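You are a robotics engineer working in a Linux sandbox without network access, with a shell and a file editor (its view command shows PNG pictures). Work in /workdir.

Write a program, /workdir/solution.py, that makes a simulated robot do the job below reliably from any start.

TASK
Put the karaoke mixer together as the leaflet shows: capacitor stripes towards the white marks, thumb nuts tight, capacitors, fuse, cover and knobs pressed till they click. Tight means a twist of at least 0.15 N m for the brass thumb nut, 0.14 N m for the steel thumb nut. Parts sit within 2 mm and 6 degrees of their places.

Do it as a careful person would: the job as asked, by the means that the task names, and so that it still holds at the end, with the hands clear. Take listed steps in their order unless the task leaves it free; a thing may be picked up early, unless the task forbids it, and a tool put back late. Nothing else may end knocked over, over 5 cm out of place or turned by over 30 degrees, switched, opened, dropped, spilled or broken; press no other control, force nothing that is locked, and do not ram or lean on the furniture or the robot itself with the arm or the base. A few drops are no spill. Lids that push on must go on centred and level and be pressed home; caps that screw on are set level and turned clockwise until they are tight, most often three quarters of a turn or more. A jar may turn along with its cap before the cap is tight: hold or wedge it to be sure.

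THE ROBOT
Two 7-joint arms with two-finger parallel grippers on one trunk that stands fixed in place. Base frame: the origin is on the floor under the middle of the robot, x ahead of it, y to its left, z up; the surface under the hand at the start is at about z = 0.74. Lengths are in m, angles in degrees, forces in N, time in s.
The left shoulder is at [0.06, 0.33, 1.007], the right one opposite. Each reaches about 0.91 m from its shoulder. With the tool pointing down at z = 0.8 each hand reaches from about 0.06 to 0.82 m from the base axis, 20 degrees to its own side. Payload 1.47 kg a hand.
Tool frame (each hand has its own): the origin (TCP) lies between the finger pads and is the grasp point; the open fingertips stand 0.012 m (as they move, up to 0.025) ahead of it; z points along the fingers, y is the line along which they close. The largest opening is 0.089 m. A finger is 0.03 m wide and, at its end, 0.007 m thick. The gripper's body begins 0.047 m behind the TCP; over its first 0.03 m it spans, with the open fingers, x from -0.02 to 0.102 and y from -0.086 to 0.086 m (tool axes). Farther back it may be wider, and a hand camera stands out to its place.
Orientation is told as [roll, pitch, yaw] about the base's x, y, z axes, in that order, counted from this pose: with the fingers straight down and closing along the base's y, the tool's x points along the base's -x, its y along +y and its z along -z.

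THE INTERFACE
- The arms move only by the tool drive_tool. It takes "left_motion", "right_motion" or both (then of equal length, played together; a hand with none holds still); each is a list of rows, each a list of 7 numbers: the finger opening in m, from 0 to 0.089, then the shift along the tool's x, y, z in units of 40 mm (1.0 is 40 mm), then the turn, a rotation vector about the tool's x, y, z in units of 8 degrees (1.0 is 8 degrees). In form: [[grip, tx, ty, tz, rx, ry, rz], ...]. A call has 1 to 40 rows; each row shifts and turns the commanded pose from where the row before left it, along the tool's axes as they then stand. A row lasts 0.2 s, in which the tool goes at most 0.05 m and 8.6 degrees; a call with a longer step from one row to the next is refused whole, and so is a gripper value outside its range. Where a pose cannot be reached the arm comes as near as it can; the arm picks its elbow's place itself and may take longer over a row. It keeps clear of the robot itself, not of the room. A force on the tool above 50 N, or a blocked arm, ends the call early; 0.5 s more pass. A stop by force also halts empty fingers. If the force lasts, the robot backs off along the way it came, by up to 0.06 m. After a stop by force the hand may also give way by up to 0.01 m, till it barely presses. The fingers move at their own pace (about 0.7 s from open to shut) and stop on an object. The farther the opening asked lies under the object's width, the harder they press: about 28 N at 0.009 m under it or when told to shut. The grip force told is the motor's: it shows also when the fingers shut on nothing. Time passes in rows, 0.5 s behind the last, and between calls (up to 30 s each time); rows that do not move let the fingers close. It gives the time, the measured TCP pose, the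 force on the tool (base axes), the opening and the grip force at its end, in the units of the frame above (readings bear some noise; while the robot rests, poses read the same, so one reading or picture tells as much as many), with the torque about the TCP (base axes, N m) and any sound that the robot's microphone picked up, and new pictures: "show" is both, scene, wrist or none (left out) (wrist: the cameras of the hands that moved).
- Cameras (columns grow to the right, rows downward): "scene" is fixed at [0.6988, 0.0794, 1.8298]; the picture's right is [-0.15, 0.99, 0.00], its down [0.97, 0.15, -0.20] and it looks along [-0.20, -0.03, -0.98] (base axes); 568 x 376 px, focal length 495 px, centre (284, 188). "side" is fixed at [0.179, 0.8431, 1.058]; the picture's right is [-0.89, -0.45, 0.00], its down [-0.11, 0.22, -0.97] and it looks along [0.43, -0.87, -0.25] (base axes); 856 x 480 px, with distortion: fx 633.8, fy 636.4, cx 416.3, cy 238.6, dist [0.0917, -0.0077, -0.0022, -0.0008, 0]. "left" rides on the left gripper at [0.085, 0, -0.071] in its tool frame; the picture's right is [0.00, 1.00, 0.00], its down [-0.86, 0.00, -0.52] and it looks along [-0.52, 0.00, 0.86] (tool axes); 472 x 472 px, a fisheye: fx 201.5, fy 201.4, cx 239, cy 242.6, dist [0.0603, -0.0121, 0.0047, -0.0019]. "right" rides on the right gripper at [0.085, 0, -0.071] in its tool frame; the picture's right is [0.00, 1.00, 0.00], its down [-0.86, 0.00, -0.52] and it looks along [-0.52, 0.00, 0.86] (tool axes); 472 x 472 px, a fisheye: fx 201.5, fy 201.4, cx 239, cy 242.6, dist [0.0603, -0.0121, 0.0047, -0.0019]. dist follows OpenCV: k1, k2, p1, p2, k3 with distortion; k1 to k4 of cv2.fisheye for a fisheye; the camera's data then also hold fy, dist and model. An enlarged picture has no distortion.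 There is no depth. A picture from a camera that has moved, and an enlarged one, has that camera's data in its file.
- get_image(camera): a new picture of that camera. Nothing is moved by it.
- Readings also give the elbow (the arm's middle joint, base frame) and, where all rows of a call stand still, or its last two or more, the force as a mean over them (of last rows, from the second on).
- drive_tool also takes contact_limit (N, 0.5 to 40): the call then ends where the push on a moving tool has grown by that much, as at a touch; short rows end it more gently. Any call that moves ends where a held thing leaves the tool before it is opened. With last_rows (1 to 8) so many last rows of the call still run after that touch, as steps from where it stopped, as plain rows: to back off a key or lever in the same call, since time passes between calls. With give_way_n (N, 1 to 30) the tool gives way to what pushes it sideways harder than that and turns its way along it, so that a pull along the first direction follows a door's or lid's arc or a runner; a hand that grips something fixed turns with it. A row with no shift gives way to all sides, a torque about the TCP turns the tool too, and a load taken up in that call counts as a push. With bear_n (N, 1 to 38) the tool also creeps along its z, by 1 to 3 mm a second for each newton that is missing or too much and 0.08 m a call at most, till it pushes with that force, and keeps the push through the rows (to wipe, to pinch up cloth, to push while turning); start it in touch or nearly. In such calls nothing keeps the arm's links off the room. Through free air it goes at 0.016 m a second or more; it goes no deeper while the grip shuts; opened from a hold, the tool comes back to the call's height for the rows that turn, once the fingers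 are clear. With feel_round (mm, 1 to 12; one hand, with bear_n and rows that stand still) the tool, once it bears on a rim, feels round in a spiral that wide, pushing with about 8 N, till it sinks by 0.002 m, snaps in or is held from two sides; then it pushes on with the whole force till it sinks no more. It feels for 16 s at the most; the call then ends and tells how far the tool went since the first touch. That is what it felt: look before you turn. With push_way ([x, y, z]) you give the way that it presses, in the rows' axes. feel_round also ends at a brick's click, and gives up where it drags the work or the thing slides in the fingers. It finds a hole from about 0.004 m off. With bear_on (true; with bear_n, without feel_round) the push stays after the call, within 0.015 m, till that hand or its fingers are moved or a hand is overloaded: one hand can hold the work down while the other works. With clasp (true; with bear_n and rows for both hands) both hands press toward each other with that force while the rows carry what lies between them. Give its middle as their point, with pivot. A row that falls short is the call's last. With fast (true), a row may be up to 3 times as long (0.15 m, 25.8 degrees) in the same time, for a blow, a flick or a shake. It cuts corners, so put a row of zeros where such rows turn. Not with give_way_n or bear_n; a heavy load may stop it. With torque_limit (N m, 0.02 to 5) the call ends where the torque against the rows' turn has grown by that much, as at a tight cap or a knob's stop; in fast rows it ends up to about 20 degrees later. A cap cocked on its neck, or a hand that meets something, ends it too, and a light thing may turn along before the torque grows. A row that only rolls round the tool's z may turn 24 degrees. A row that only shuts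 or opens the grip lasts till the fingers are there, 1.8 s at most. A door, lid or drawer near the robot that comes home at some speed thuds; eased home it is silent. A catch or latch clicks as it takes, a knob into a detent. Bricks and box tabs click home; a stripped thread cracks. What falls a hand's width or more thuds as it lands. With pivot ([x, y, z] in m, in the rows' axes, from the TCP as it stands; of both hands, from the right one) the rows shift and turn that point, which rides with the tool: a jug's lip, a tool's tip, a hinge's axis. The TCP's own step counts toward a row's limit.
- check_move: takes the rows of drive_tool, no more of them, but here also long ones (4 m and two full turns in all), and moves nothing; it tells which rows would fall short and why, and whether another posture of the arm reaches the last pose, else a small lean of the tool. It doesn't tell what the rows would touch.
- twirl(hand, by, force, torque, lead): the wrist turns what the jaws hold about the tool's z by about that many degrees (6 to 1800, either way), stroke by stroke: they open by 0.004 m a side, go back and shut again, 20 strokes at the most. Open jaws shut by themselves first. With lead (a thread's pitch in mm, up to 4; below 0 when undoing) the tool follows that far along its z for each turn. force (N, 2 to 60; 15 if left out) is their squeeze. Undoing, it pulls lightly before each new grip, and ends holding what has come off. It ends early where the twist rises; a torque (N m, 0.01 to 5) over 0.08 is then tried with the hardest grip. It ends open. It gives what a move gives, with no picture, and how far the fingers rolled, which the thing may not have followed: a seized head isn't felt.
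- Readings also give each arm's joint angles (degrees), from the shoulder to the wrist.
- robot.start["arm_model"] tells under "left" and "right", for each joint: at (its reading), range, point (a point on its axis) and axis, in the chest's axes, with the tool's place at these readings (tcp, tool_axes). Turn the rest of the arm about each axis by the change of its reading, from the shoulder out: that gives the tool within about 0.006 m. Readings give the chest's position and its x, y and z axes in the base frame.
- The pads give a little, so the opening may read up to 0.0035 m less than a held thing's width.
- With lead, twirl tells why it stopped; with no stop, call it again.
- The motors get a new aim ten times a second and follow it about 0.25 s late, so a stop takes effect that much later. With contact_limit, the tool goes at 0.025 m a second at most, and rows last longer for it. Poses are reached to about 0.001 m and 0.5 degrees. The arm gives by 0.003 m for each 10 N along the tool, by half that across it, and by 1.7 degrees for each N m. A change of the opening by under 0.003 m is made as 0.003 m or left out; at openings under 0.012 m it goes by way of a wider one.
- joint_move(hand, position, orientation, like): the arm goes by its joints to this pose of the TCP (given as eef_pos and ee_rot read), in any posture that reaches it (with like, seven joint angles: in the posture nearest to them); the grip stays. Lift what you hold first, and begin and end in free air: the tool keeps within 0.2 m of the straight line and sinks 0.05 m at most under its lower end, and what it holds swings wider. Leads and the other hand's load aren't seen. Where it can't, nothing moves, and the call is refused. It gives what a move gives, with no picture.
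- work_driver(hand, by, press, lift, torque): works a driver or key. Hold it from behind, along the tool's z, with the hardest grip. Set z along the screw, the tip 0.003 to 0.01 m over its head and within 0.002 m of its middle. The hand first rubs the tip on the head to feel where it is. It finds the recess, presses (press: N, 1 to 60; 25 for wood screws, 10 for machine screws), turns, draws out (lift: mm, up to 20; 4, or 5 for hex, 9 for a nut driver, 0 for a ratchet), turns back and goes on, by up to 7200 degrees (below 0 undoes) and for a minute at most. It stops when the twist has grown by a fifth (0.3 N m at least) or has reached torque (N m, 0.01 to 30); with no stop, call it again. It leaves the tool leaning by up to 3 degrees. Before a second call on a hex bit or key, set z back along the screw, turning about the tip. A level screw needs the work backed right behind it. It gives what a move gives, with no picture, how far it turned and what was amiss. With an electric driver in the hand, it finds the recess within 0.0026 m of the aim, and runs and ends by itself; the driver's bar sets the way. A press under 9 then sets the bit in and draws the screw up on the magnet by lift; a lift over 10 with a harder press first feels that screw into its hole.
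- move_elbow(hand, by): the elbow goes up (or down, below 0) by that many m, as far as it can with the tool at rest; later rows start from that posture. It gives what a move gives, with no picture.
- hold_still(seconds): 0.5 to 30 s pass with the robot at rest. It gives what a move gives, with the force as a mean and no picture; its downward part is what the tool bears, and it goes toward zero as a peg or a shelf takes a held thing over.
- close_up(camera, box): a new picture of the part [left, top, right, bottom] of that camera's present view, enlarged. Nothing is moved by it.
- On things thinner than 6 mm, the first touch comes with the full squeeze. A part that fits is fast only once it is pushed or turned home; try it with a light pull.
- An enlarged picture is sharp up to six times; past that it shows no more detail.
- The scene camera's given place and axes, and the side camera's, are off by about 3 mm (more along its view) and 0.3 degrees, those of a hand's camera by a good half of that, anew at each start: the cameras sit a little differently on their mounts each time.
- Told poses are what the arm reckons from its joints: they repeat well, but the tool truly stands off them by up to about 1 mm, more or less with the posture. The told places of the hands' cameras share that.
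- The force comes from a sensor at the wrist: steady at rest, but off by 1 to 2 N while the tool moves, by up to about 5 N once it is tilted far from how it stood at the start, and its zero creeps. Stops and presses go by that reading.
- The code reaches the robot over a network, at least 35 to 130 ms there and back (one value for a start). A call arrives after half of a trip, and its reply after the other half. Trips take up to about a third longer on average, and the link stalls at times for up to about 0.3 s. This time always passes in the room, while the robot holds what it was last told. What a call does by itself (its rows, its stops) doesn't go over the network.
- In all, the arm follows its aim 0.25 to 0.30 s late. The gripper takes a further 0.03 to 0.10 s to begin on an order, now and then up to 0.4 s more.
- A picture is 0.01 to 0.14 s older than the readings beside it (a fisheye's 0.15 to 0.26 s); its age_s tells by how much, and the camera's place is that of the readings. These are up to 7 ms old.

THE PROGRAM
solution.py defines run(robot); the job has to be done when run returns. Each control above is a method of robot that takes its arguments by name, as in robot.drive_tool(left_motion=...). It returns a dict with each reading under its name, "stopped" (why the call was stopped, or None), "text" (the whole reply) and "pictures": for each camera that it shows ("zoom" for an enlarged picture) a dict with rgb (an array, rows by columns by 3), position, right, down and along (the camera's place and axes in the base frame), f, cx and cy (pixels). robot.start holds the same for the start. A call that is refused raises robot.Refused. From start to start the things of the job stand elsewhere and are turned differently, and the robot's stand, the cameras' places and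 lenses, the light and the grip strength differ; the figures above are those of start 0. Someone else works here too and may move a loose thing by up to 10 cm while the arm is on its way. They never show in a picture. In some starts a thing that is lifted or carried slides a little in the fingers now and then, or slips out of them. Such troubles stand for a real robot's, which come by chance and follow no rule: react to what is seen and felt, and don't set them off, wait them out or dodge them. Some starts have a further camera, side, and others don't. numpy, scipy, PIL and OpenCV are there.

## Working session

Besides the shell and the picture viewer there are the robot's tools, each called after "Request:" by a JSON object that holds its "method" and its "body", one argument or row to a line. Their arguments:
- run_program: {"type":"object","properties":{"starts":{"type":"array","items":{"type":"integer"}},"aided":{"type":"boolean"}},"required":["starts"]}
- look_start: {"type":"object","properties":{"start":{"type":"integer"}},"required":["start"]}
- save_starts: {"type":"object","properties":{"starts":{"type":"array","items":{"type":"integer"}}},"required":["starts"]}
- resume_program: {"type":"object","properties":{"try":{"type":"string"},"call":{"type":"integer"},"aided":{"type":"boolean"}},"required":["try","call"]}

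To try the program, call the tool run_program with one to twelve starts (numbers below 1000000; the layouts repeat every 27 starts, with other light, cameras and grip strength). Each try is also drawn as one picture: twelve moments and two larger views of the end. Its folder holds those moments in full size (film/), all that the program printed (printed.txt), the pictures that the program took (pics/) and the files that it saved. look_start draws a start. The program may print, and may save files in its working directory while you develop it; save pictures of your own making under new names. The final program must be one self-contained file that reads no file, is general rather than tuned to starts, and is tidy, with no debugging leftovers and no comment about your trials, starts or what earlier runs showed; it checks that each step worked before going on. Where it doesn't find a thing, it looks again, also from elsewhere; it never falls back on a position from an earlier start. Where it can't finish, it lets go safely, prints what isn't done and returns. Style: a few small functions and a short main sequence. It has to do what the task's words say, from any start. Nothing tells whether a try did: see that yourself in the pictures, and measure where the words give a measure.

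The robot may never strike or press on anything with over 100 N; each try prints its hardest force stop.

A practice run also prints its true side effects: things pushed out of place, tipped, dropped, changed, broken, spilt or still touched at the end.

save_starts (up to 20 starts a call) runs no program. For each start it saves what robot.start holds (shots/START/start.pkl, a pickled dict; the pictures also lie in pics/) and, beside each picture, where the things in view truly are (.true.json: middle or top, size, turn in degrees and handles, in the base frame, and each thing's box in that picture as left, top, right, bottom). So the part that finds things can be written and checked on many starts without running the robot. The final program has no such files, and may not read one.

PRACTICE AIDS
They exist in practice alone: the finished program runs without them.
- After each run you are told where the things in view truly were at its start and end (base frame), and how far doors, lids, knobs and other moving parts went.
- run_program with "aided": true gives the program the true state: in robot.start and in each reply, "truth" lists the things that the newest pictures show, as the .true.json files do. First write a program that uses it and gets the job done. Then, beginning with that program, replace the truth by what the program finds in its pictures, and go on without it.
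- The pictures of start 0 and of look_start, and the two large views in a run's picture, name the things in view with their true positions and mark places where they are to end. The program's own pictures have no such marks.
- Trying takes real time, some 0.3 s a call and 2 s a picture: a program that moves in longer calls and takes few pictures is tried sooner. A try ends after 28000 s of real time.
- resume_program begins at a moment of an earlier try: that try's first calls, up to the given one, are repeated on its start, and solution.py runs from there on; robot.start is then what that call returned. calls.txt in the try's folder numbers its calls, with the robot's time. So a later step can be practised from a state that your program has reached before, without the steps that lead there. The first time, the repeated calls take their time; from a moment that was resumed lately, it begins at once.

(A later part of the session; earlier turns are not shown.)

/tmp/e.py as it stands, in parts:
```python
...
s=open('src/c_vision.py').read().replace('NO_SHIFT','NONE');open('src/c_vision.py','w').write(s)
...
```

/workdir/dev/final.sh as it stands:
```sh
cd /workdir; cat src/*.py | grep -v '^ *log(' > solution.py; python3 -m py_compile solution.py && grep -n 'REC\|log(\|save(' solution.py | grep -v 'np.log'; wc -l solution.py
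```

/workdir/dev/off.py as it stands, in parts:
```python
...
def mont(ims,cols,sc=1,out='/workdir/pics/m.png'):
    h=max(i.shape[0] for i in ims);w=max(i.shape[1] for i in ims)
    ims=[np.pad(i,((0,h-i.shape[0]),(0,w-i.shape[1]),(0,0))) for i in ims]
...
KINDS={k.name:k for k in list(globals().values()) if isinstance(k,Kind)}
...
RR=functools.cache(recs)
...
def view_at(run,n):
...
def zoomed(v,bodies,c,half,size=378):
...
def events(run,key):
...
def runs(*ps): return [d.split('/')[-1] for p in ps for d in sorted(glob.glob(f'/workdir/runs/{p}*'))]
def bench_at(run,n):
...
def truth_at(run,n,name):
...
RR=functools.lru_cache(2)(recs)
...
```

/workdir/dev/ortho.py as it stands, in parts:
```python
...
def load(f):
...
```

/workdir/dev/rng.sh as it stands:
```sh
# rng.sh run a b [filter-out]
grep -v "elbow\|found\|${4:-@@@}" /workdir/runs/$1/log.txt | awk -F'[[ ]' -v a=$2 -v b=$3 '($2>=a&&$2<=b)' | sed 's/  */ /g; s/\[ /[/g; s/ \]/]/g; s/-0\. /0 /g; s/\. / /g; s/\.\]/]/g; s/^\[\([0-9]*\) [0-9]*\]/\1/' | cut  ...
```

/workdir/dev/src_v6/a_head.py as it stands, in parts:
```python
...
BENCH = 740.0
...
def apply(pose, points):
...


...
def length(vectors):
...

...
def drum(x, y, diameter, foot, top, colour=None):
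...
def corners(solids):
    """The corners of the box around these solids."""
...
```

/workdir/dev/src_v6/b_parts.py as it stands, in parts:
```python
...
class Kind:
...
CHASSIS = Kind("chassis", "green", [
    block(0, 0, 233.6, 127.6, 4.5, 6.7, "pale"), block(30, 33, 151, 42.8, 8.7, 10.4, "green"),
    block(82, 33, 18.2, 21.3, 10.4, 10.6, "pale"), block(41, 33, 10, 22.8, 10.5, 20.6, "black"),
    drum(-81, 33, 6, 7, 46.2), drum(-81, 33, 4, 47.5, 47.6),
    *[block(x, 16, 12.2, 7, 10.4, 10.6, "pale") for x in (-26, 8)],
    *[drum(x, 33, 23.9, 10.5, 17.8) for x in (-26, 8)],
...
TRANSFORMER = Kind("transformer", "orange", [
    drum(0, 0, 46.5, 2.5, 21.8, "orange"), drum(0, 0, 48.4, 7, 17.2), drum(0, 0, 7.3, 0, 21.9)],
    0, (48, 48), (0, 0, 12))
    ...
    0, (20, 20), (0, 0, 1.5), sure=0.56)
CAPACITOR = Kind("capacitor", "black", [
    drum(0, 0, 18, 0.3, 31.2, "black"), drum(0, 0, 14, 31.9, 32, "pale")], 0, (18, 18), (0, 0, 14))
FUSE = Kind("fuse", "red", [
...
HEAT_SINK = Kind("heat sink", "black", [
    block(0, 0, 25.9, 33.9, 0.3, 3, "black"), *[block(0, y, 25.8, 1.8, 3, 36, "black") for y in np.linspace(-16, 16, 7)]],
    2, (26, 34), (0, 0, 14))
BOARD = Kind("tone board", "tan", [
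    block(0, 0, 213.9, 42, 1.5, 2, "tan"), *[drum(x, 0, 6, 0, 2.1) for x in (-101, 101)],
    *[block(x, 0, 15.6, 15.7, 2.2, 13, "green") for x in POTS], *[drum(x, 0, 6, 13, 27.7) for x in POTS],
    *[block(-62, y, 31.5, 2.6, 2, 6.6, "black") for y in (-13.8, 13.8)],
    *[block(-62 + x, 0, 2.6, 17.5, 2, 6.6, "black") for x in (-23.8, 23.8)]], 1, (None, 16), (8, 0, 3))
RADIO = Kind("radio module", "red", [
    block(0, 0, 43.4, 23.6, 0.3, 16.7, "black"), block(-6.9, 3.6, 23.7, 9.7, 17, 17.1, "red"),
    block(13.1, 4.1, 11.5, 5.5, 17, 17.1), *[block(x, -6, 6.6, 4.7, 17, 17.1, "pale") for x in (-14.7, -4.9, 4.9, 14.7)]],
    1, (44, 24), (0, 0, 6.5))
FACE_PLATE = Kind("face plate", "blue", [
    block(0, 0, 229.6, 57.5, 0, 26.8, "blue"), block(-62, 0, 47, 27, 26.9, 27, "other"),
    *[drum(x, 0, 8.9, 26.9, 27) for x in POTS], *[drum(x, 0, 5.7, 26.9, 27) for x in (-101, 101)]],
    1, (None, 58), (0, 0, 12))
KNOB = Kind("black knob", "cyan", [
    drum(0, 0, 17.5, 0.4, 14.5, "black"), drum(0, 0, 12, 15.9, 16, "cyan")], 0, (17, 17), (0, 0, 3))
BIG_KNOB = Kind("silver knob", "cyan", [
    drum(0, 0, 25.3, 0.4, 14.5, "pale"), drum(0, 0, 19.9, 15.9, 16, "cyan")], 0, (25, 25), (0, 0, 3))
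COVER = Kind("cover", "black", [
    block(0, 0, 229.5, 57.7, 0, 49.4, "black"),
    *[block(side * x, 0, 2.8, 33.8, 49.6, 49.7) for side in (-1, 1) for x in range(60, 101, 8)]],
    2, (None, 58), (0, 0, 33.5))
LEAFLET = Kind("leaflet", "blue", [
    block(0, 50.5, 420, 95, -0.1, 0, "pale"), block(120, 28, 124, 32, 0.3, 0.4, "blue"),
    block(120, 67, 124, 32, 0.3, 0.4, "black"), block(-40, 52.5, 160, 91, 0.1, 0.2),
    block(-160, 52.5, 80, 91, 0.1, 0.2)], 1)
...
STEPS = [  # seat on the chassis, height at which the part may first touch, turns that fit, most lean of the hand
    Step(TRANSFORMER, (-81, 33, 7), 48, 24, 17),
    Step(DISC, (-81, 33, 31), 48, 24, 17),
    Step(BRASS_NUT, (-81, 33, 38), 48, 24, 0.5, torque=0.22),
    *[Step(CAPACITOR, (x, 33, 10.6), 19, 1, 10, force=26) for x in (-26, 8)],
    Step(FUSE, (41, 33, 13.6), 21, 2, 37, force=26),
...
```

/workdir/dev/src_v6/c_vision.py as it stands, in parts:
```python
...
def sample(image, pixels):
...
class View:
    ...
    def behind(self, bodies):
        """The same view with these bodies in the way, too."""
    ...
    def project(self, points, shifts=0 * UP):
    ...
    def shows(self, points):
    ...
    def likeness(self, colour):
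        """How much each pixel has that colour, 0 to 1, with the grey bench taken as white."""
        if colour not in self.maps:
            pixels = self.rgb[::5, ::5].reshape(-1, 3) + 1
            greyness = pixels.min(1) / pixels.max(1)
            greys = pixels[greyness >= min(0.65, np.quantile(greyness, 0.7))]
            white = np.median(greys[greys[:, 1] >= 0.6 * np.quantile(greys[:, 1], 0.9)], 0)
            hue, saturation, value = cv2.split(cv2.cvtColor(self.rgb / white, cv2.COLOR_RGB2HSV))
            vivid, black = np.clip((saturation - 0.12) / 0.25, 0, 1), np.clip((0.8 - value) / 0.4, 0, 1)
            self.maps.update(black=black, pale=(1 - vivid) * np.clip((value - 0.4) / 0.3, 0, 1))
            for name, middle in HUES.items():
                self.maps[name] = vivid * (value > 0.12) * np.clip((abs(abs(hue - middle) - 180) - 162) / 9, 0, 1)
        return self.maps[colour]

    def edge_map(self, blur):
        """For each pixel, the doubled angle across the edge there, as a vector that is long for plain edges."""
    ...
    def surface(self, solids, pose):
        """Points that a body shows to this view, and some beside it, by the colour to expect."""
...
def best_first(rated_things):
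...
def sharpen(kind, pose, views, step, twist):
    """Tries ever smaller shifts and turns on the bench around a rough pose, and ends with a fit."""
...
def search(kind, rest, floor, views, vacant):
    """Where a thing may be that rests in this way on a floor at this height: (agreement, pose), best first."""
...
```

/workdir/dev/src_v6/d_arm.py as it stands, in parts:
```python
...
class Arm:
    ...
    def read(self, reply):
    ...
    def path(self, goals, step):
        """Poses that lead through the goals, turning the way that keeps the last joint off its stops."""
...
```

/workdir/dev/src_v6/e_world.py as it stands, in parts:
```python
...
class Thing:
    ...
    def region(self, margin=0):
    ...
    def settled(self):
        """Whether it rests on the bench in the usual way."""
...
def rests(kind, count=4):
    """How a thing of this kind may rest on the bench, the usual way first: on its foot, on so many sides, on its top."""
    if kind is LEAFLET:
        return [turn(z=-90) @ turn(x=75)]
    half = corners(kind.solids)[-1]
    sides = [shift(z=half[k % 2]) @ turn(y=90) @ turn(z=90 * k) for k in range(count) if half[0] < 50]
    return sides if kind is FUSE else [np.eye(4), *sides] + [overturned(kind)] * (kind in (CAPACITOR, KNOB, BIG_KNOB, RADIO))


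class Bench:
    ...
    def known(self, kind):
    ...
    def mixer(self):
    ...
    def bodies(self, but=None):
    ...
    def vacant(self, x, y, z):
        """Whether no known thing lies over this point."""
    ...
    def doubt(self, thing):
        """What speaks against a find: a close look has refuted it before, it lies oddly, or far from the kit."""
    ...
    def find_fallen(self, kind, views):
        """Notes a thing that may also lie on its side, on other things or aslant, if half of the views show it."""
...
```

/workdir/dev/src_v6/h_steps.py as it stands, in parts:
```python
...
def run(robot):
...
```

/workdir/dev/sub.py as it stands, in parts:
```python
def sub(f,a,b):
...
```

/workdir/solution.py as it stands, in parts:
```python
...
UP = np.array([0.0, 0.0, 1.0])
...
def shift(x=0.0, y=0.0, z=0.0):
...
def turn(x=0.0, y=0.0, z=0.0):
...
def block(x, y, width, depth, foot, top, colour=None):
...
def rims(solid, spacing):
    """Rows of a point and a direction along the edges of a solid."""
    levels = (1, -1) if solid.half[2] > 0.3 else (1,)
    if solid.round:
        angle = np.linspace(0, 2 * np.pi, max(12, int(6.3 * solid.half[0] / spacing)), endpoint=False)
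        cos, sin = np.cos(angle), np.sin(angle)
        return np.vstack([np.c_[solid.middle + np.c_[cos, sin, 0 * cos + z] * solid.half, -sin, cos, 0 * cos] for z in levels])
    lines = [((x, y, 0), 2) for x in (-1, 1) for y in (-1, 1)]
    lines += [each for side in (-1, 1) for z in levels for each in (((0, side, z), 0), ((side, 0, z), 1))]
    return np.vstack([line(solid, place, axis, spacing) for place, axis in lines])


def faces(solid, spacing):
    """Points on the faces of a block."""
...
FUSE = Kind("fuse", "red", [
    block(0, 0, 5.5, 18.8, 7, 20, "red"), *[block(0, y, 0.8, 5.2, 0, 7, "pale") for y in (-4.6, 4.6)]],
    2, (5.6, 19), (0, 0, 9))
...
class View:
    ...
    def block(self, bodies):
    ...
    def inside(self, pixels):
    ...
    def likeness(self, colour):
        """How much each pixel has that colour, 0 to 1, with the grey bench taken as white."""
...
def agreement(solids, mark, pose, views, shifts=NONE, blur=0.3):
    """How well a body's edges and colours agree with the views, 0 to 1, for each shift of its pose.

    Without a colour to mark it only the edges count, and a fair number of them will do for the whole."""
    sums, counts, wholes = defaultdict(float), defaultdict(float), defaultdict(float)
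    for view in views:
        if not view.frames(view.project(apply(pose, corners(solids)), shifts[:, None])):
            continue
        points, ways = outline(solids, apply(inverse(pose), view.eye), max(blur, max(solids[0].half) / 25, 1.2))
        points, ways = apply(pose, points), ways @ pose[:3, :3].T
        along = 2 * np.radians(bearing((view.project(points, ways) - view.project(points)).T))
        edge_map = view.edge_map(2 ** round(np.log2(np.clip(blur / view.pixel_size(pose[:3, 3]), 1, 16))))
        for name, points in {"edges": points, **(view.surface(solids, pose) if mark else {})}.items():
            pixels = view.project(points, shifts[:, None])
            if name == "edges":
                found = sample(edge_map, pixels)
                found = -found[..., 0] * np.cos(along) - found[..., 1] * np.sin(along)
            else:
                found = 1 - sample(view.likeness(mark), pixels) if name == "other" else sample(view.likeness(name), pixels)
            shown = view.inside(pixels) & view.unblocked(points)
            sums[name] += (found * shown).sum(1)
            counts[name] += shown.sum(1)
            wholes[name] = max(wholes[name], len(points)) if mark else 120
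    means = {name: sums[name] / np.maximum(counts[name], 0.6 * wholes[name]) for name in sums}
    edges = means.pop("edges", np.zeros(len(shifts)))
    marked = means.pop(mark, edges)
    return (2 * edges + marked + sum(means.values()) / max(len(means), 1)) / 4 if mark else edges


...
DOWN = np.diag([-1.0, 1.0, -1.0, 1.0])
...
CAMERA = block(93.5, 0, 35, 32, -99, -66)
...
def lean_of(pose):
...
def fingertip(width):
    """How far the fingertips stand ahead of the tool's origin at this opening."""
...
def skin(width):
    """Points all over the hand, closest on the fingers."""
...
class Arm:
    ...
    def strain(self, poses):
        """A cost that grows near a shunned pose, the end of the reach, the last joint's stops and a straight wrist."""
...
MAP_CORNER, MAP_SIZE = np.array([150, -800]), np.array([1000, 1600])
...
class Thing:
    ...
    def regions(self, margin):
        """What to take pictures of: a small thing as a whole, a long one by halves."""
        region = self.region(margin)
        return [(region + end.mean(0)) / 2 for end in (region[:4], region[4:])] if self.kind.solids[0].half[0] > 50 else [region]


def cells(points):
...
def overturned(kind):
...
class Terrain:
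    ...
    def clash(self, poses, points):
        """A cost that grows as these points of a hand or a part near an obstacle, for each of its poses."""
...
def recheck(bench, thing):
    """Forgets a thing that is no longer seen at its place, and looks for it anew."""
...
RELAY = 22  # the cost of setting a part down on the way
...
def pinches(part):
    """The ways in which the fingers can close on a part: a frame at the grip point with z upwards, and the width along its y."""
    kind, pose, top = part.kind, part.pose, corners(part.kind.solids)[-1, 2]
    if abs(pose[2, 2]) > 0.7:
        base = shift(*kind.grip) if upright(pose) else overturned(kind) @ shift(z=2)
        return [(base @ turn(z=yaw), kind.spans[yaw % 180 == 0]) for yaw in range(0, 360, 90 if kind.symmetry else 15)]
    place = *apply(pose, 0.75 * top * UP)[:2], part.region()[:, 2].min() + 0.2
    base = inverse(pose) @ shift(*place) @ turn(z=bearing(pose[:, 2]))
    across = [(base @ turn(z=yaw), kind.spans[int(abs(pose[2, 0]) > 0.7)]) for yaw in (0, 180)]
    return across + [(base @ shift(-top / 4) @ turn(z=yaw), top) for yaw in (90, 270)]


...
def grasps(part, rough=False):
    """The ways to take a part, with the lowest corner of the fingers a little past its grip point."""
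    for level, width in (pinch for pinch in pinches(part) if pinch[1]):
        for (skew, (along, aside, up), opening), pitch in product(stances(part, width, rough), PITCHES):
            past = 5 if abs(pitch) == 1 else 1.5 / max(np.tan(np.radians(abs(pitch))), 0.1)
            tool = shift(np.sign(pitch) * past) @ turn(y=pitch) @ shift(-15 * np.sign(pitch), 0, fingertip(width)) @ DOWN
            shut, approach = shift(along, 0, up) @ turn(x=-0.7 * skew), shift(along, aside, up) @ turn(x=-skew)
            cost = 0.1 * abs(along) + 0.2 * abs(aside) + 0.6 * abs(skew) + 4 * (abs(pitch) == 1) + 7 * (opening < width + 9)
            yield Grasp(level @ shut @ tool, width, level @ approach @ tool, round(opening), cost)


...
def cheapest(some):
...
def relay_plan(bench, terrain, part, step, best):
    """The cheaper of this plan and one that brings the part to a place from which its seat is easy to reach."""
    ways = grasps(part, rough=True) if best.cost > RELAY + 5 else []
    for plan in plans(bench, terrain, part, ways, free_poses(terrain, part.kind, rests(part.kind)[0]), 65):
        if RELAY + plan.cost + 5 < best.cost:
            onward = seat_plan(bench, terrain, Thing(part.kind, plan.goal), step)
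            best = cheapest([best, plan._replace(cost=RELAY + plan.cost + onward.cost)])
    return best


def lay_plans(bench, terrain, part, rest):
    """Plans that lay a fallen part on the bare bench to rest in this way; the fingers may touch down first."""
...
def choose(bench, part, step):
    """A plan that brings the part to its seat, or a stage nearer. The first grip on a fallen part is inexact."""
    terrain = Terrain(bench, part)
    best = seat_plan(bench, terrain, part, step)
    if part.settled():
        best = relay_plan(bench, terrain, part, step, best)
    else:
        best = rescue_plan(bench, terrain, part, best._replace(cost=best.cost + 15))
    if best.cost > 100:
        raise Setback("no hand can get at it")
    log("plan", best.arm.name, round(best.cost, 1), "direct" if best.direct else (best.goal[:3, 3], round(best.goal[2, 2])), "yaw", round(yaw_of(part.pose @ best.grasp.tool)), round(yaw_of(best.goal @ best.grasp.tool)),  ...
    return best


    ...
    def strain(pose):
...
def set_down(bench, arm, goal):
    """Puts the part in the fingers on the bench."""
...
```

```bash
cd /workdir && sh dev/rng.sh 030_start122 240 258 | head; sh dev/rng.sh 030_start125 180 203| head -8; sh dev/rng.sh 030_start129 541 572 "twirl\|at pick"| head -16; cat > /tmp/k7.py <<'X'
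exec(open('/workdir/dev/off.py').read())
ims=[]
for run,a,b,name in(('030_start122',236,250,'heat'),('030_start124',129,138,'capac'),('030_start125',174,195,'capac'),('030_start129',562,572,'steel')):
    R=RR(run);ns=[n for n in range(a,b+1) if R[n][0]=='close_up']
    c={'122':(594,-115,769),'124':(641,-109,754),'125':(603,-153,756),'129':(628,-3,749)}[run[-3:]]
    print(run,ns,[(t['centre'],t['tilt'],t['foot_top_z']) for t in truth_at(run,b,name)])
    row=[zoomed(view_at(run,n),[],np.array(c,float),55,250) for n in ns[:5]];ims+=row+[row[0]*0]*(5-len(row))
mont(ims,5)
X
python3 /tmp/k7.py
```

```text
245 ===== heat sink 
245 plan right 69.1 (array([555., 35., 757]), 0) yaw -177 150 lean [0.1 -1] 45
248 inspect heat sink -0.03 [-3 0.1 -0] 5.3
257 SETBACK the heat sink is not where it was seen
257 ===== heat sink 
257 plan right 51.0 (array([590., 70., 757]), 0) yaw 134 119 lean [15.7 15.4] 45
183 ===== capacitor 
183 plan right 13.1 direct yaw -14 120 lean [1.9 7.8] 27
186 inspect capacitor 0.5 [1 1.2 -0] -91.0
186 plan right 19.2 direct yaw -165 60 lean [0 -0] 23
189 inspect capacitor 0.61 [-2.6 -0.2 -0] -63.0
189 plan right 6.4 direct yaw 177 105 lean [-0.4 -8] 27
193 inspect capacitor 0.48 [0.1 0.8 -0] -112.0
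203 SETBACK the capacitor is not where it was seen
541 ===== steel thumb nut 
541 plan left 26.4 (array([590., 0., 740]), 1) yaw -120 90 lean [0 -0] 29
544 inspect steel thumb nut 0.8 [-0.9 -0.1 0] -0.0
544 plan left 25.4 (array([590., 0., 740]), 1) yaw -120 90 lean [0 -0] 29
547 gripped 19.1 20
551 lowered [-0.5 -0.5 10.2]
553 plan right 2.3 direct yaw -45 -174 lean [0 0] 29
557 inspect steel thumb nut 0.78 [-0.4 -1 0] 0.0
557 plan right 2.3 direct yaw -45 -174 lean [0 0] 29
560 gripped 18.3 20
562 at grip 0 [-0.3 0 -0] [0 0 -0] 0.75 18.3
563 > drive_tool stopped in row 6 (right hand): the held thing left the tool; the commanded pose is now the measured one
563 SETBACK the steel thumb nut left the fingers
572 ===== steel thumb nut 
572 SETBACK no hand can get at it
572 ===== steel thumb nut 
030_start122 [239, 242, 245, 248] [([0.594, -0.115, 0.769], 154, [0.747, 0.791])]
030_start124 [132, 135, 138] [([0.609, -0.105, 0.766], 65, [0.749, 0.782]), ([0.476, -0.16, 0.756], 0, [0.74, 0.772])]
030_start125 [177, 180, 183, 186, 189, 193] [([0.603, -0.153, 0.756], 180, [0.74, 0.772]), ([0.558, -0.043, 0.767], 0, [0.751, 0.783])]
030_start129 [562, 566, 569, 572] [([0.636, -0.047, 0.779], 0, [0.774, 0.785]), ([0.628, -0.003, 0.749], 90, [0.736, 0.762])]
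```

View /workdir/pics/m.png

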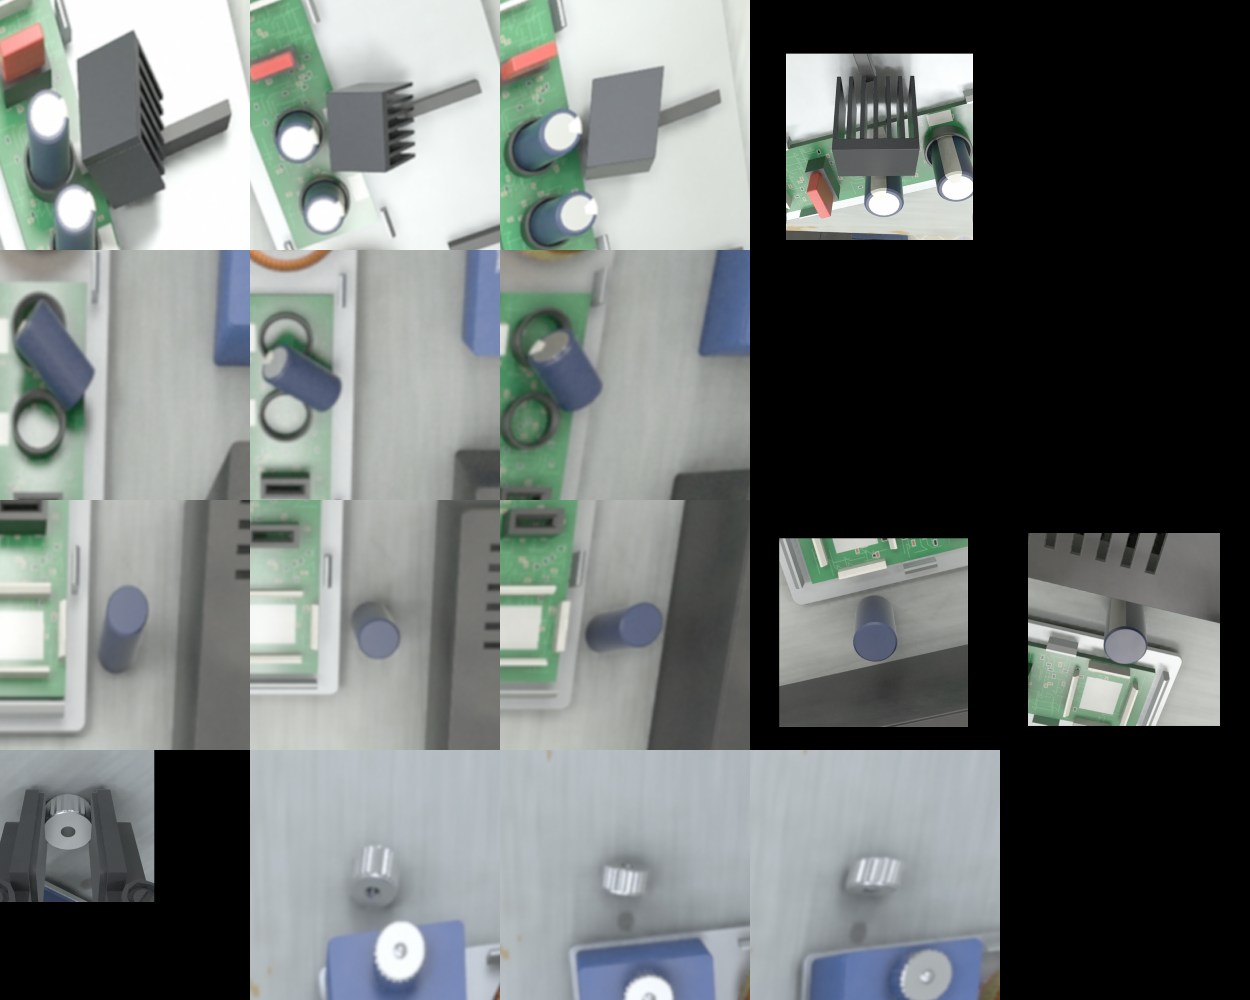

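```bash
cd /workdir && cat > /tmp/k8.py <<'X'
exec(open('/workdir/dev/off.py').read())
for run in runs('029','030'):
    b=bench_at(run,50);R=RR(run);base=[view_at(run,i) for i in [i for i,(n,k,r) in enumerate(R[:49]) if n=='close_up'][8:20]]
    o=[]
    for K in (CAPACITOR,KNOB,HEAT_SINK,FACE_PLATE):
      H=[]
      for t in b.known(K):
        for v in base:
            if not v.shows(t.pose[None,:3,3])[0]: continue
            pts=v.surface(K.solids,t.pose).get('blue' if K is FACE_PLATE else 'black')
            if pts is None: continue
            px=v.rgb[::5,::5].reshape(-1,3)+1;g=px.min(1)/px.max(1);gr=px[g>=min(.65,np.quantile(g,.7))];w=np.median(gr[gr[:,1]>=.6*np.quantile(gr[:,1],.9)],0)
            H+=list(sample(v.rgb,v.project(pts)[None])[0]/w)
      o.append(cv2.cvtColor(np.float32(np.median(H,0))[None,None],cv2.COLOR_RGB2HSV)[0,0])
    print(run[-3:],*[f'{h:4.0f} {s:.2f} {v:.2f} |' for h,s,v in o])
X
python3 /tmp/k8.py
```

```text
216  227 0.16 0.47 |  203 0.15 0.38 |  220 0.09 0.22 |  227 0.49 0.85 |
217  222 0.20 0.50 |  205 0.14 0.45 |  228 0.12 0.22 |  226 0.53 0.91 |
218  230 0.11 0.56 |  199 0.15 0.49 |  230 0.03 0.24 |  226 0.51 0.89 |
219  234 0.09 0.66 |  204 0.10 0.44 |  198 0.04 0.22 |  226 0.51 0.86 |
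220  230 0.20 0.60 |  204 0.17 0.47 |  229 0.12 0.30 |  226 0.54 0.90 |
221  226 0.13 0.51 |  194 0.03 0.33 |  221 0.06 0.22 |  227 0.48 0.86 |
222  227 0.11 0.54 |  204 0.17 0.50 |  229 0.12 0.29 |  226 0.51 0.94 |
223  236 0.10 0.54 |  194 0.11 0.43 |  219 0.07 0.21 |  227 0.53 0.88 |
224  229 0.17 0.60 |  201 0.17 0.44 |  225 0.10 0.24 |  226 0.52 0.90 |
225  227 0.14 0.66 |  199 0.15 0.46 |  215 0.12 0.24 |  226 0.56 0.88 |
226  226 0.14 0.51 |  203 0.17 0.48 |  232 0.12 0.27 |  226 0.51 0.91 |
227  230 0.13 0.58 |  200 0.14 0.38 |  230 0.12 0.23 |  226 0.50 0.88 |
120  228 0.15 0.56 |  205 0.16 0.43 |  226 0.10 0.22 |  225 0.56 0.89 |
121  229 0.14 0.60 |  210 0.15 0.42 |  225 0.11 0.24 |  226 0.50 0.84 |
122  226 0.13 0.59 |  204 0.10 0.41 |  210 0.07 0.24 |  225 0.52 0.94 |
123  234 0.08 0.62 |  205 0.17 0.49 |  227 0.07 0.25 |  226 0.51 0.87 |
124  223 0.13 0.53 |  200 0.15 0.45 |  221 0.10 0.21 |  227 0.52 0.90 |
125  229 0.11 0.55 |  196 0.11 0.40 |  223 0.13 0.26 |  226 0.49 0.88 |
126  230 0.14 0.56 |  203 0.13 0.47 |  235 0.08 0.24 |  227 0.51 0.86 |
127  229 0.08 0.68 |  205 0.17 0.49 |  225 0.11 0.21 |  226 0.52 0.91 |
128  227 0.14 0.65 |  205 0.11 0.43 |  217 0.10 0.20 |  225 0.46 0.88 |
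129  228 0.18 0.54 |  206 0.19 0.48 |  226 0.14 0.26 |  226 0.56 0.87 |
130  230 0.13 0.63 |  201 0.12 0.42 |  221 0.09 0.22 |  226 0.54 0.86 |
131  229 0.12 0.56 |  207 0.15 0.52 |  221 0.05 0.21 |  227 0.50 0.91 |
```

```bash
cd /workdir && cat > /tmp/k9.py <<'X'
import os;os.environ['OMP_NUM_THREADS']=os.environ['OPENBLAS_NUM_THREADS']='1'
exec(open('/workdir/dev/off.py').read())
cv2.setNumThreads(1)
def cases():
    out=[]
    for run in runs('027','028','030'):
        for n,k,l in events(run,'FORCED'):
            name=l[7:].strip();R=RR(run);ns=[j for j in range(n+1,min(n+22,len(R))) if R[j][0]=='close_up']
            ns=ns[:6 if name in('tone board','face plate','cover') else 3]
            if len(ns)<3: continue
            b=bench_at(run,n);T=[t for j in ns[::-1] for t in R[j][2].get('truth') or [] if name in t['name']]
            others=[t.region().mean(0) for t in b.known(KINDS[name])]+[apply(b.mixer.pose,s.seat)+corners(s.kind.solids).mean(0) for s in STEPS[:17-len(b.todo)] if s.kind.name==name]
            T=[t for t in T if all(length(np.multiply(t['centre'],1e3)-o)>8 for o in others)]
            if T and T[0]['centre'][2]>.7: out.append((run,n,name,ns,None,T[0]))
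    return out
if not os.path.exists('/tmp/D30.pkl'): pickle.dump(cases(),open('/tmp/D30.pkl','wb'))
D=pickle.load(open('/tmp/D30.pkl','rb'))
def one(i):
    run,n,name,ns,P,t=D[i];kind=KINDS[name];b=bench_at(run,n);b.things=[x for x in b.things if x.settled()]
    b.missing=lambda:[kind]
    vs=[view_at(run,j).behind(b.bodies()) for j in ns];m=len(b.things);L=[];note=b.credible
    b.credible=lambda f:(L.extend(best_first(f)),note(L))[1];b.find_fallen(kind,vs)
    c=lambda th:th.region().mean(0)-np.multiply(t['centre'],1e3)
    tl=lambda th:np.degrees(np.arccos(np.clip(th.pose[2,2],-1,1)))
    th=b.things[-1] if len(b.things)>m else None
    good=lambda x:length(c(x))<7 and (abs(tl(x)-t['tilt'])<20 or 'nut' in name and abs(180-tl(x)-t['tilt'])<20)
    g=max([s-b.doubt(x) for s,x in L if good(x)],default=0);w=max([s-b.doubt(x) for s,x in L if not good(x)],default=0)
    return f"{i} {run[:3]}.{run[-3:]} {name[:5]} t{t['tilt']} {'ok' if th and good(th) else 'BAD'} {g:.2f}/{w:.2f}"
if __name__=='__main__':
    import multiprocessing as mp
    I=[i for i,d in enumerate(D) if len(sys.argv)<2 or any(a in d[2] for a in sys.argv[1:])]
    with mp.Pool(2) as p: print(*p.map(one,I,2),sep=' | ')
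X
time python3 /tmp/k9.py capac heat
```

```text
6 027.109 capac t90 ok 0.48/0.46 | 9 027.110 capac t13 ok 0.44/0.44 | 10 027.110 heat  t90 ok 0.56/0.50 | 19 027.115 capac t90 ok 0.59/0.49 | 22 027.119 capac t0 ok 0.56/0.46 | 23 027.119 heat  t90 ok 0.52/0.50 | 26 028.109 capac t90 ok 0.49/0.44 | 28 028.109 heat  t90 ok 0.57/0.44 | 31 028.112 capac t90 ok 0.55/0.40 | 33 028.112 heat  t90 ok 0.63/0.53 | 36 028.115 capac t180 ok 0.54/0.46 | 38 028.115 heat  t90 ok 0.55/0.46 | 41 028.120 capac t180 ok 0.63/0.52 | 43 028.120 heat  t90 ok 0.56/0.50 | 51 030.122 heat  t154 BAD 0.00/0.46 | 52 030.123 capac t0 ok 0.62/0.49 | 56 030.124 capac t65 BAD 0.00/0.42 | 58 030.125 capac t180 BAD 0.46/0.49 | 64 030.127 heat  t0 ok 0.70/0.49 | 68 030.128 heat  t76 ok 0.47/0.45 | 71 030.129 capac t0 ok 0.65/0.55 | 75 030.131 capac t0 ok 0.60/0.54
real	4m6.834s
user	7m50.243s
sys	0m1.672s
```

```bash
cd /workdir && cat > /tmp/k10.py <<'X'
import os;os.environ['OMP_NUM_THREADS']=os.environ['OPENBLAS_NUM_THREADS']='1'
exec(open('/workdir/dev/off.py').read())
cv2.setNumThreads(1)
def one(run):
    b=bench_at(run,50);R=RR(run);caps=b.known(CAPACITOR);b.things=[t for t in b.things if t.kind in(CHASSIS,FACE_PLATE,COVER,BOARD,TRANSFORMER,LEAFLET)]
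    vs=[view_at(run,i).behind(b.bodies()) for i in [i for i,(n,k,r) in enumerate(R[:49]) if n=='close_up'][8:20]]
    F=search(CAPACITOR,np.eye(4),BENCH,vs,b.vacant);full=bench_at(run,50)
    g=[max([s for s,p in F if length((p-c.pose)[:3,3])<5],default=0) for c in caps]
    w=max([s-max(0,abs(p[1,3])-450)/1000 for s,p in F if full.vacant(*p[:2,3],BENCH)],default=0)
    I=[]
    for n,k,l in events(run,'inspect capacitor'):
        v=view_at(run,n);q=max(sharpen(CAPACITOR,c.pose,[v],3,5)[0] for c in caps)
        if q>.35:I.append(q)
    return min(g),max(g),w,min(I,default=1)
if __name__=='__main__':
    import multiprocessing as mp
    with mp.Pool(2) as p: O=np.array(p.map(one,runs('029','030'),2))
    print('min true',np.sort(O[:,0])[:8],'median',np.median(O[:,:2]).round(2),'\nfalse',np.sort(O[:,2])[::-1][:8],'\ninspect',np.sort(O[:,3])[:8])
X
python3 /tmp/k10.py; cat > /tmp/e12.py <<'X'
exec(open('/workdir/dev/sub.py').read())
sub('b_','''CAPACITOR = Kind("capacitor", "black", [
    drum(0, 0, 18, 0.3, 31.2, "black")''','''CAPACITOR = Kind("capacitor", "navy", [
    drum(0, 0, 18, 0.3, 31.2, "navy")''')
sub('c_','''        return self.maps[colour]

    def edge_map''','''            self.maps["navy"] = np.maximum(0.7 * black, self.maps["blue"])
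        return self.maps[colour]

    def edge_map''')
sub('e_','(kind in (CAPACITOR, KNOB, BIG_KNOB, RADIO))','(kind in (CAPACITOR, HEAT_SINK, KNOB, BIG_KNOB, RADIO))')
X
python3 /tmp/e12.py; python3 /tmp/k10.py; python3 /tmp/k9.py capac heat
```

```text
min true [0.51 0.55 0.57 0.58 0.59 0.59 0.6  0.6 ] median 0.64 
false [0.44 0.42 0.4  0.39 0.39 0.39 0.38 0.37] 
inspect [0.7  0.74 0.74 0.74 0.76 0.77 0.77 0.77]
min true [0.49 0.52 0.54 0.55 0.56 0.56 0.57 0.57] median 0.61 
false [0.39 0.39 0.39 0.39 0.37 0.37 0.35 0.  ] 
inspect [0.7  0.7  0.71 0.72 0.72 0.73 0.73 0.73]
6 027.109 capac t90 ok 0.50/0.42 | 9 027.110 capac t13 ok 0.42/0.42 | 10 027.110 heat  t90 ok 0.56/0.50 | 19 027.115 capac t90 ok 0.63/0.44 | 22 027.119 capac t0 ok 0.52/0.43 | 23 027.119 heat  t90 ok 0.52/0.47 | 26 028.109 capac t90 ok 0.54/0.46 | 28 028.109 heat  t90 ok 0.57/0.41 | 31 028.112 capac t90 ok 0.63/0.47 | 33 028.112 heat  t90 ok 0.63/0.53 | 36 028.115 capac t180 ok 0.57/0.45 | 38 028.115 heat  t90 ok 0.55/0.51 | 41 028.120 capac t180 ok 0.68/0.53 | 43 028.120 heat  t90 ok 0.56/0.50 | 51 030.122 heat  t154 ok 0.56/0.47 | 52 030.123 capac t0 ok 0.59/0.48 | 56 030.124 capac t65 BAD 0.00/0.43 | 58 030.125 capac t180 ok 0.50/0.48 | 64 030.127 heat  t0 ok 0.70/0.58 | 68 030.128 heat  t76 ok 0.47/0.45 | 71 030.129 capac t0 ok 0.62/0.54 | 75 030.131 capac t0 ok 0.56/0.52
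```

```bash
cd /workdir && cat > /tmp/e13.py <<'X'
exec(open('/workdir/dev/sub.py').read())
sub('c_','0.7 * black','0.8 * black')
sub('g_','''            best = cheapest([best, plan._replace(cost=RELAY + plan.cost + onward.cost)])
    return best


def choose''','''            best = cheapest([best, plan._replace(cost=RELAY + plan.cost + min(onward.cost, 2 * RELAY))])
    return best


def choose''')
sub('g_','''    if best.cost > 100:
        raise''','''    if best.cost > 100:
        recheck(bench, part)
        raise''')
sub('g_','overturned(kind) @ shift(z=2)','overturned(kind) @ shift(z=max(2, top - 18))')
X
python3 /tmp/e13.py; sh dev/final.sh; awk 'length>120{print NR": "length}' solution.py | wc -l; awk 'length>120{print NR": "$0}' solution.py; python3 -m pyflakes solution.py 2>&1 | head -5
```

```text
1459 solution.py
22
121:         return np.vstack([np.c_[solid.middle + np.c_[cos, sin, 0 * cos + z] * solid.half, -sin, cos, 0 * cos] for z in levels])
215:     block(0, 0, 25.9, 33.9, 0.3, 3, "black"), *[block(0, y, 25.8, 1.8, 3, 36, "black") for y in np.linspace(-16, 16, 7)]],
224:     block(13.1, 4.1, 11.5, 5.5, 17, 17.1), *[block(x, -6, 6.6, 4.7, 17, 17.1, "pale") for x in (-14.7, -4.9, 4.9, 14.7)]],
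441:                 found = 1 - sample(view.likeness(mark), pixels) if name == "other" else sample(view.likeness(name), pixels)
471:     The light patch on the rim tells roughly where that is, unless the fingers shade it; the wedge's sides tell exactly."""
603:     return np.vstack([*[faces(solid, 4 if solid.half[1] < 3 else 8) for solid in (*blocks, CAMERA)], rims(wrist, 8)[:, :3]])
758:         return [(region + end.mean(0)) / 2 for end in (region[:4], region[4:])] if self.kind.solids[0].half[0] > 50 else [region]
768:     shapes = [apply(pose, rims(solid, 2)[:, :3] if solid.round else corners([solid])) for solids, pose in bodies for solid in solids]
771:         cv2.fillConvexPoly(heights, cv2.convexHull(np.int32(points[:, 1::-1] - MAP_CORNER[::-1] + 0.5)), points[:, 2].max() - BENCH)
780:     """How a thing of this kind may rest on the bench, the usual way first: on its foot, on so many sides, on its top."""
785:     return sides if kind is FUSE else [np.eye(4), *sides] + [overturned(kind)] * (kind in (CAPACITOR, HEAT_SINK, KNOB, BIG_KNOB, RADIO))
867:             return borne and self.vacant(x, y, z) and np.mean([view.inside(view.project((x, y, z))) for view in views]) >= 0.5
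938:         bends = [tool_pose((min(end[0, 3], limit), *end[1:3, 3]), yaw_of(end), lean * lean_of(end)) for end in (arm.pose, goal)]
991:     """A thing of this kind. If none is known, looks over the bench from three distances, then for one that has fallen."""
1044:     """The ways in which the fingers can close on a part: a frame at the grip point with z upwards, and the width along its y."""
1069:                 yield from ((way * skew, (along, way * aside, up), opening) for along in ((0, -55, 55) if rough else (0,)))
1081:             tool = shift(np.sign(pitch) * past) @ turn(y=pitch) @ shift(-15 * np.sign(pitch), 0, fingertip(width)) @ DOWN
1083:             cost = 0.1 * abs(along) + 0.2 * abs(aside) + 0.6 * abs(skew) + 4 * (abs(pitch) == 1) + 7 * (opening < width + 9)
1149:     for plan in sorted((plan for rest in others for plan in lay_plans(bench, terrain, part, rest)), key=lambda plan: plan.cost):
1256:     """Builds up this force downwards and eases off again. A hard push aims a little inwards, as the arm gives outwards."""
1297:             set_down(bench, arm, goals[(arm.strain(places) + terrain.clash(places, skin(round(arm.width) + 7))).argmin()])
1459:     print("Not done: " + ", ".join(step.kind.name for step in bench.todo) if bench.todo else "The mixer is put together.")
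python3.13: No module named pyflakes
```

```bash
cd /workdir && cat > /tmp/e14.py <<'X'
exec(open('/workdir/dev/sub.py').read())
sub('a_','''        cos, sin = np.cos(angle), np.sin(angle)
        return np.vstack([np.c_[solid.middle + np.c_[cos, sin, 0 * cos + z] * solid.half, -sin, cos, 0 * cos] for z in levels])
''','''        circle = np.c_[np.cos(angle), np.sin(angle), 0 * angle]
        return np.vstack([np.c_[solid.middle + (circle + z * UP) * solid.half, np.cross(UP, circle)] for z in levels])
''')
sub('b_','''    block(0, 0, 25.9, 33.9, 0.3, 3, "black"), *[block(0, y, 25.8, 1.8, 3, 36, "black") for y in np.linspace(-16, 16, 7)]],
    2, (26, 34), (0, 0, 14))''','''    block(0, 0, 25.9, 33.9, 0.3, 3, "black"),
    *[block(0, y, 25.8, 1.8, 3, 36, "black") for y in np.linspace(-16, 16, 7)]], 2, (26, 34), (0, 0, 14))''')
sub('b_','''    block(13.1, 4.1, 11.5, 5.5, 17, 17.1), *[block(x, -6, 6.6, 4.7, 17, 17.1, "pale") for x in (-14.7, -4.9, 4.9, 14.7)]],
    1, (44, 24), (0, 0, 6.5))''','''    block(13.1, 4.1, 11.5, 5.5, 17, 17.1),
    *[block(x, -6, 6.6, 4.7, 17, 17.1, "pale") for x in (-14.7, -4.9, 4.9, 14.7)]], 1, (44, 24), (0, 0, 6.5))''')
sub('c_','''                found = -found[..., 0] * np.cos(along) - found[..., 1] * np.sin(along)
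            else:
                found = 1 - sample(view.likeness(mark), pixels) if name == "other" else sample(view.likeness(name), pixels)
''','''                found = -found[..., 0] * np.cos(along) - found[..., 1] * np.sin(along)
            elif name == "other":
                found = 1 - sample(view.likeness(mark), pixels)
            else:
                found = sample(view.likeness(name), pixels)
''')
sub('c_','''    The light patch on the rim tells roughly where that is, unless the fingers shade it; the wedge's sides tell exactly."""''','''    The light patch on the rim tells roughly where that is; the wedge's sides tell exactly."""''')
sub('d_','''    return np.vstack([*[faces(solid, 4 if solid.half[1] < 3 else 8) for solid in (*blocks, CAMERA)], rims(wrist, 8)[:, :3]])
''','''    points = [faces(solid, 4 if solid.half[1] < 3 else 8) for solid in (*blocks, CAMERA)]
    return np.vstack([*points, rims(wrist, 8)[:, :3]])
''')
sub('e_','''        region = self.region(margin)
        return [(region + end.mean(0)) / 2 for end in (region[:4], region[4:])] if self.kind.solids[0].half[0] > 50 else [region]
''','''        region = self.region(margin)
        halves = [(region + end.mean(0)) / 2 for end in (region[:4], region[4:])]
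        return halves if self.kind.solids[0].half[0] > 50 else [region]
''')
sub('e_','''corners([solid])) for solids, pose in bodies for solid in solids]''','''corners([solid]))
              for solids, pose in bodies for solid in solids]''')
sub('e_','''        cv2.fillConvexPoly(heights, cv2.convexHull(np.int32(points[:, 1::-1] - MAP_CORNER[::-1] + 0.5)), points[:, 2].max() - BENCH)
''','''        hull = cv2.convexHull(np.int32(points[:, 1::-1] - MAP_CORNER[::-1] + 0.5))
        cv2.fillConvexPoly(heights, hull, points[:, 2].max() - BENCH)
''')
sub('e_','''"""How a thing of this kind may rest on the bench, the usual way first: on its foot, on so many sides, on its top."""''','''"""How a thing of this kind may rest, the usual way first: on its foot, on so many sides, on its top."""''')
sub('e_','''    return sides if kind is FUSE else [np.eye(4), *sides] + [overturned(kind)] * (kind in (CAPACITOR, HEAT_SINK, KNOB, BIG_KNOB, RADIO))
''','''    top = [overturned(kind)] if kind in (CAPACITOR, HEAT_SINK, KNOB, BIG_KNOB, RADIO) else []
    return sides if kind is FUSE else [np.eye(4), *sides, *top]
''')
sub('e_','''            return borne and self.vacant(x, y, z) and np.mean([view.inside(view.project((x, y, z))) for view in views]) >= 0.5
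''','''            shown = np.mean([view.inside(view.project((x, y, z))) for view in views]) >= 0.5
            return borne and shown and self.vacant(x, y, z)
''')
sub('f_','''lean * lean_of(end)) for end in (arm.pose, goal)]''','''lean * lean_of(end))
                 for end in (arm.pose, goal)]''')
sub('f_','''"""A thing of this kind. If none is known, looks over the bench from three distances, then for one that has fallen."""''','''"""A thing of this kind. If none is known, looks over the bench from three distances, then for a fallen one."""''')
sub('g_','''"""The ways in which the fingers can close on a part: a frame at the grip point with z upwards, and the width along its y."""''','''"""How the fingers can close on a part: a frame at the grip point with z upwards, and the width along its y."""''')
sub('g_','''                yield from ((way * skew, (along, way * aside, up), opening) for along in ((0, -55, 55) if rough else (0,)))
''','''                for along in (0, -55, 55) if rough else (0,):
                    yield way * skew, (along, way * aside, up), opening
''')
sub('g_','''            past = 5 if abs(pitch) == 1 else 1.5 / max(np.tan(np.radians(abs(pitch))), 0.1)
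            tool = shift(np.sign(pitch) * past) @ turn(y=pitch) @ shift(-15 * np.sign(pitch), 0, fingertip(width)) @ DOWN
''','''            side, by_edge, narrow = np.sign(pitch), abs(pitch) == 1, opening < width + 9
            past = 5 if by_edge else 1.5 / max(np.tan(np.radians(abs(pitch))), 0.1)
            tool = shift(side * past) @ turn(y=pitch) @ shift(-15 * side, 0, fingertip(width)) @ DOWN
''')
sub('g_','''+ 4 * (abs(pitch) == 1) + 7 * (opening < width + 9)''','''+ 4 * by_edge + 7 * narrow''')
sub('g_','''    for plan in sorted((plan for rest in others for plan in lay_plans(bench, terrain, part, rest)), key=lambda plan: plan.cost):
''','''    stages = [plan for rest in others for plan in lay_plans(bench, terrain, part, rest)]
    for plan in sorted(stages, key=lambda plan: plan.cost):
''')
sub('h_','''"""Builds up this force downwards and eases off again. A hard push aims a little inwards, as the arm gives outwards."""''','''"""Builds up this force downwards and eases off. A hard push aims a little inwards, as the arm gives outwards."""''')
sub('h_','''            set_down(bench, arm, goals[(arm.strain(places) + terrain.clash(places, skin(round(arm.width) + 7))).argmin()])
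''','''            costs = arm.strain(places) + terrain.clash(places, skin(round(arm.width) + 7))
            set_down(bench, arm, goals[costs.argmin()])
''')
sub('h_','''    print("Not done: " + ", ".join(step.kind.name for step in bench.todo) if bench.todo else "The mixer is put together.")''','''    left = ", ".join(step.kind.name for step in bench.todo)
    print("Not done: " + left if left else "The mixer is put together.")''')
X
python3 /tmp/e14.py; sh dev/final.sh; awk 'length>120{print NR": "$0}' solution.py; python3 - <<'X'
import ast,re,collections
s=open('/workdir/solution.py').read();t=ast.parse(s)
names=set()
for n in ast.walk(t):
    if isinstance(n,(ast.FunctionDef,ast.ClassDef)):names.add(n.name)
    if isinstance(n,ast.Name) and isinstance(n.ctx,ast.Store):names.add(n.id)
    if isinstance(n,ast.Attribute) and isinstance(n.ctx,ast.Store):names.add(n.attr)
    if isinstance(n,ast.alias):names.add(n.asname or n.name)
c=collections.Counter(re.findall(r'\w+',s));print('once:',[n for n in names if c[n]<2])
for f in ast.walk(t):
    if isinstance(f,ast.FunctionDef):
        st={n.id for n in ast.walk(f) if isinstance(n,ast.Name) and isinstance(n.ctx,ast.Store)}|{a.arg for a in f.args.args};ld={n.id for n in ast.walk(f) if isinstance(n,ast.Name) and isinstance(n.ctx,ast.Load)}
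        if st-ld-{'_'}:print(f.name,st-ld)
print(sorted([(f.end_lineno-f.lineno+1,f.name) for f in ast.walk(t) if isinstance(f,ast.FunctionDef)])[-6:])
X
```

```text
1473 solution.py
once: []
[(17, 'find_clutter'), (17, 'line_up'), (17, 'sightings'), (17, 'with_stripe'), (20, 'stances'), (29, 'agreement')]
```

```bash
cd /workdir && rm -rf dev/src_v7; cp -r src dev/src_v7; sh dev/final.sh; md5sum solution.py; cp solution.py dev/final_v7.py
```

```text
1473 solution.py
f307ec3c5e252a036fc549aee42dfbc1  solution.py
```

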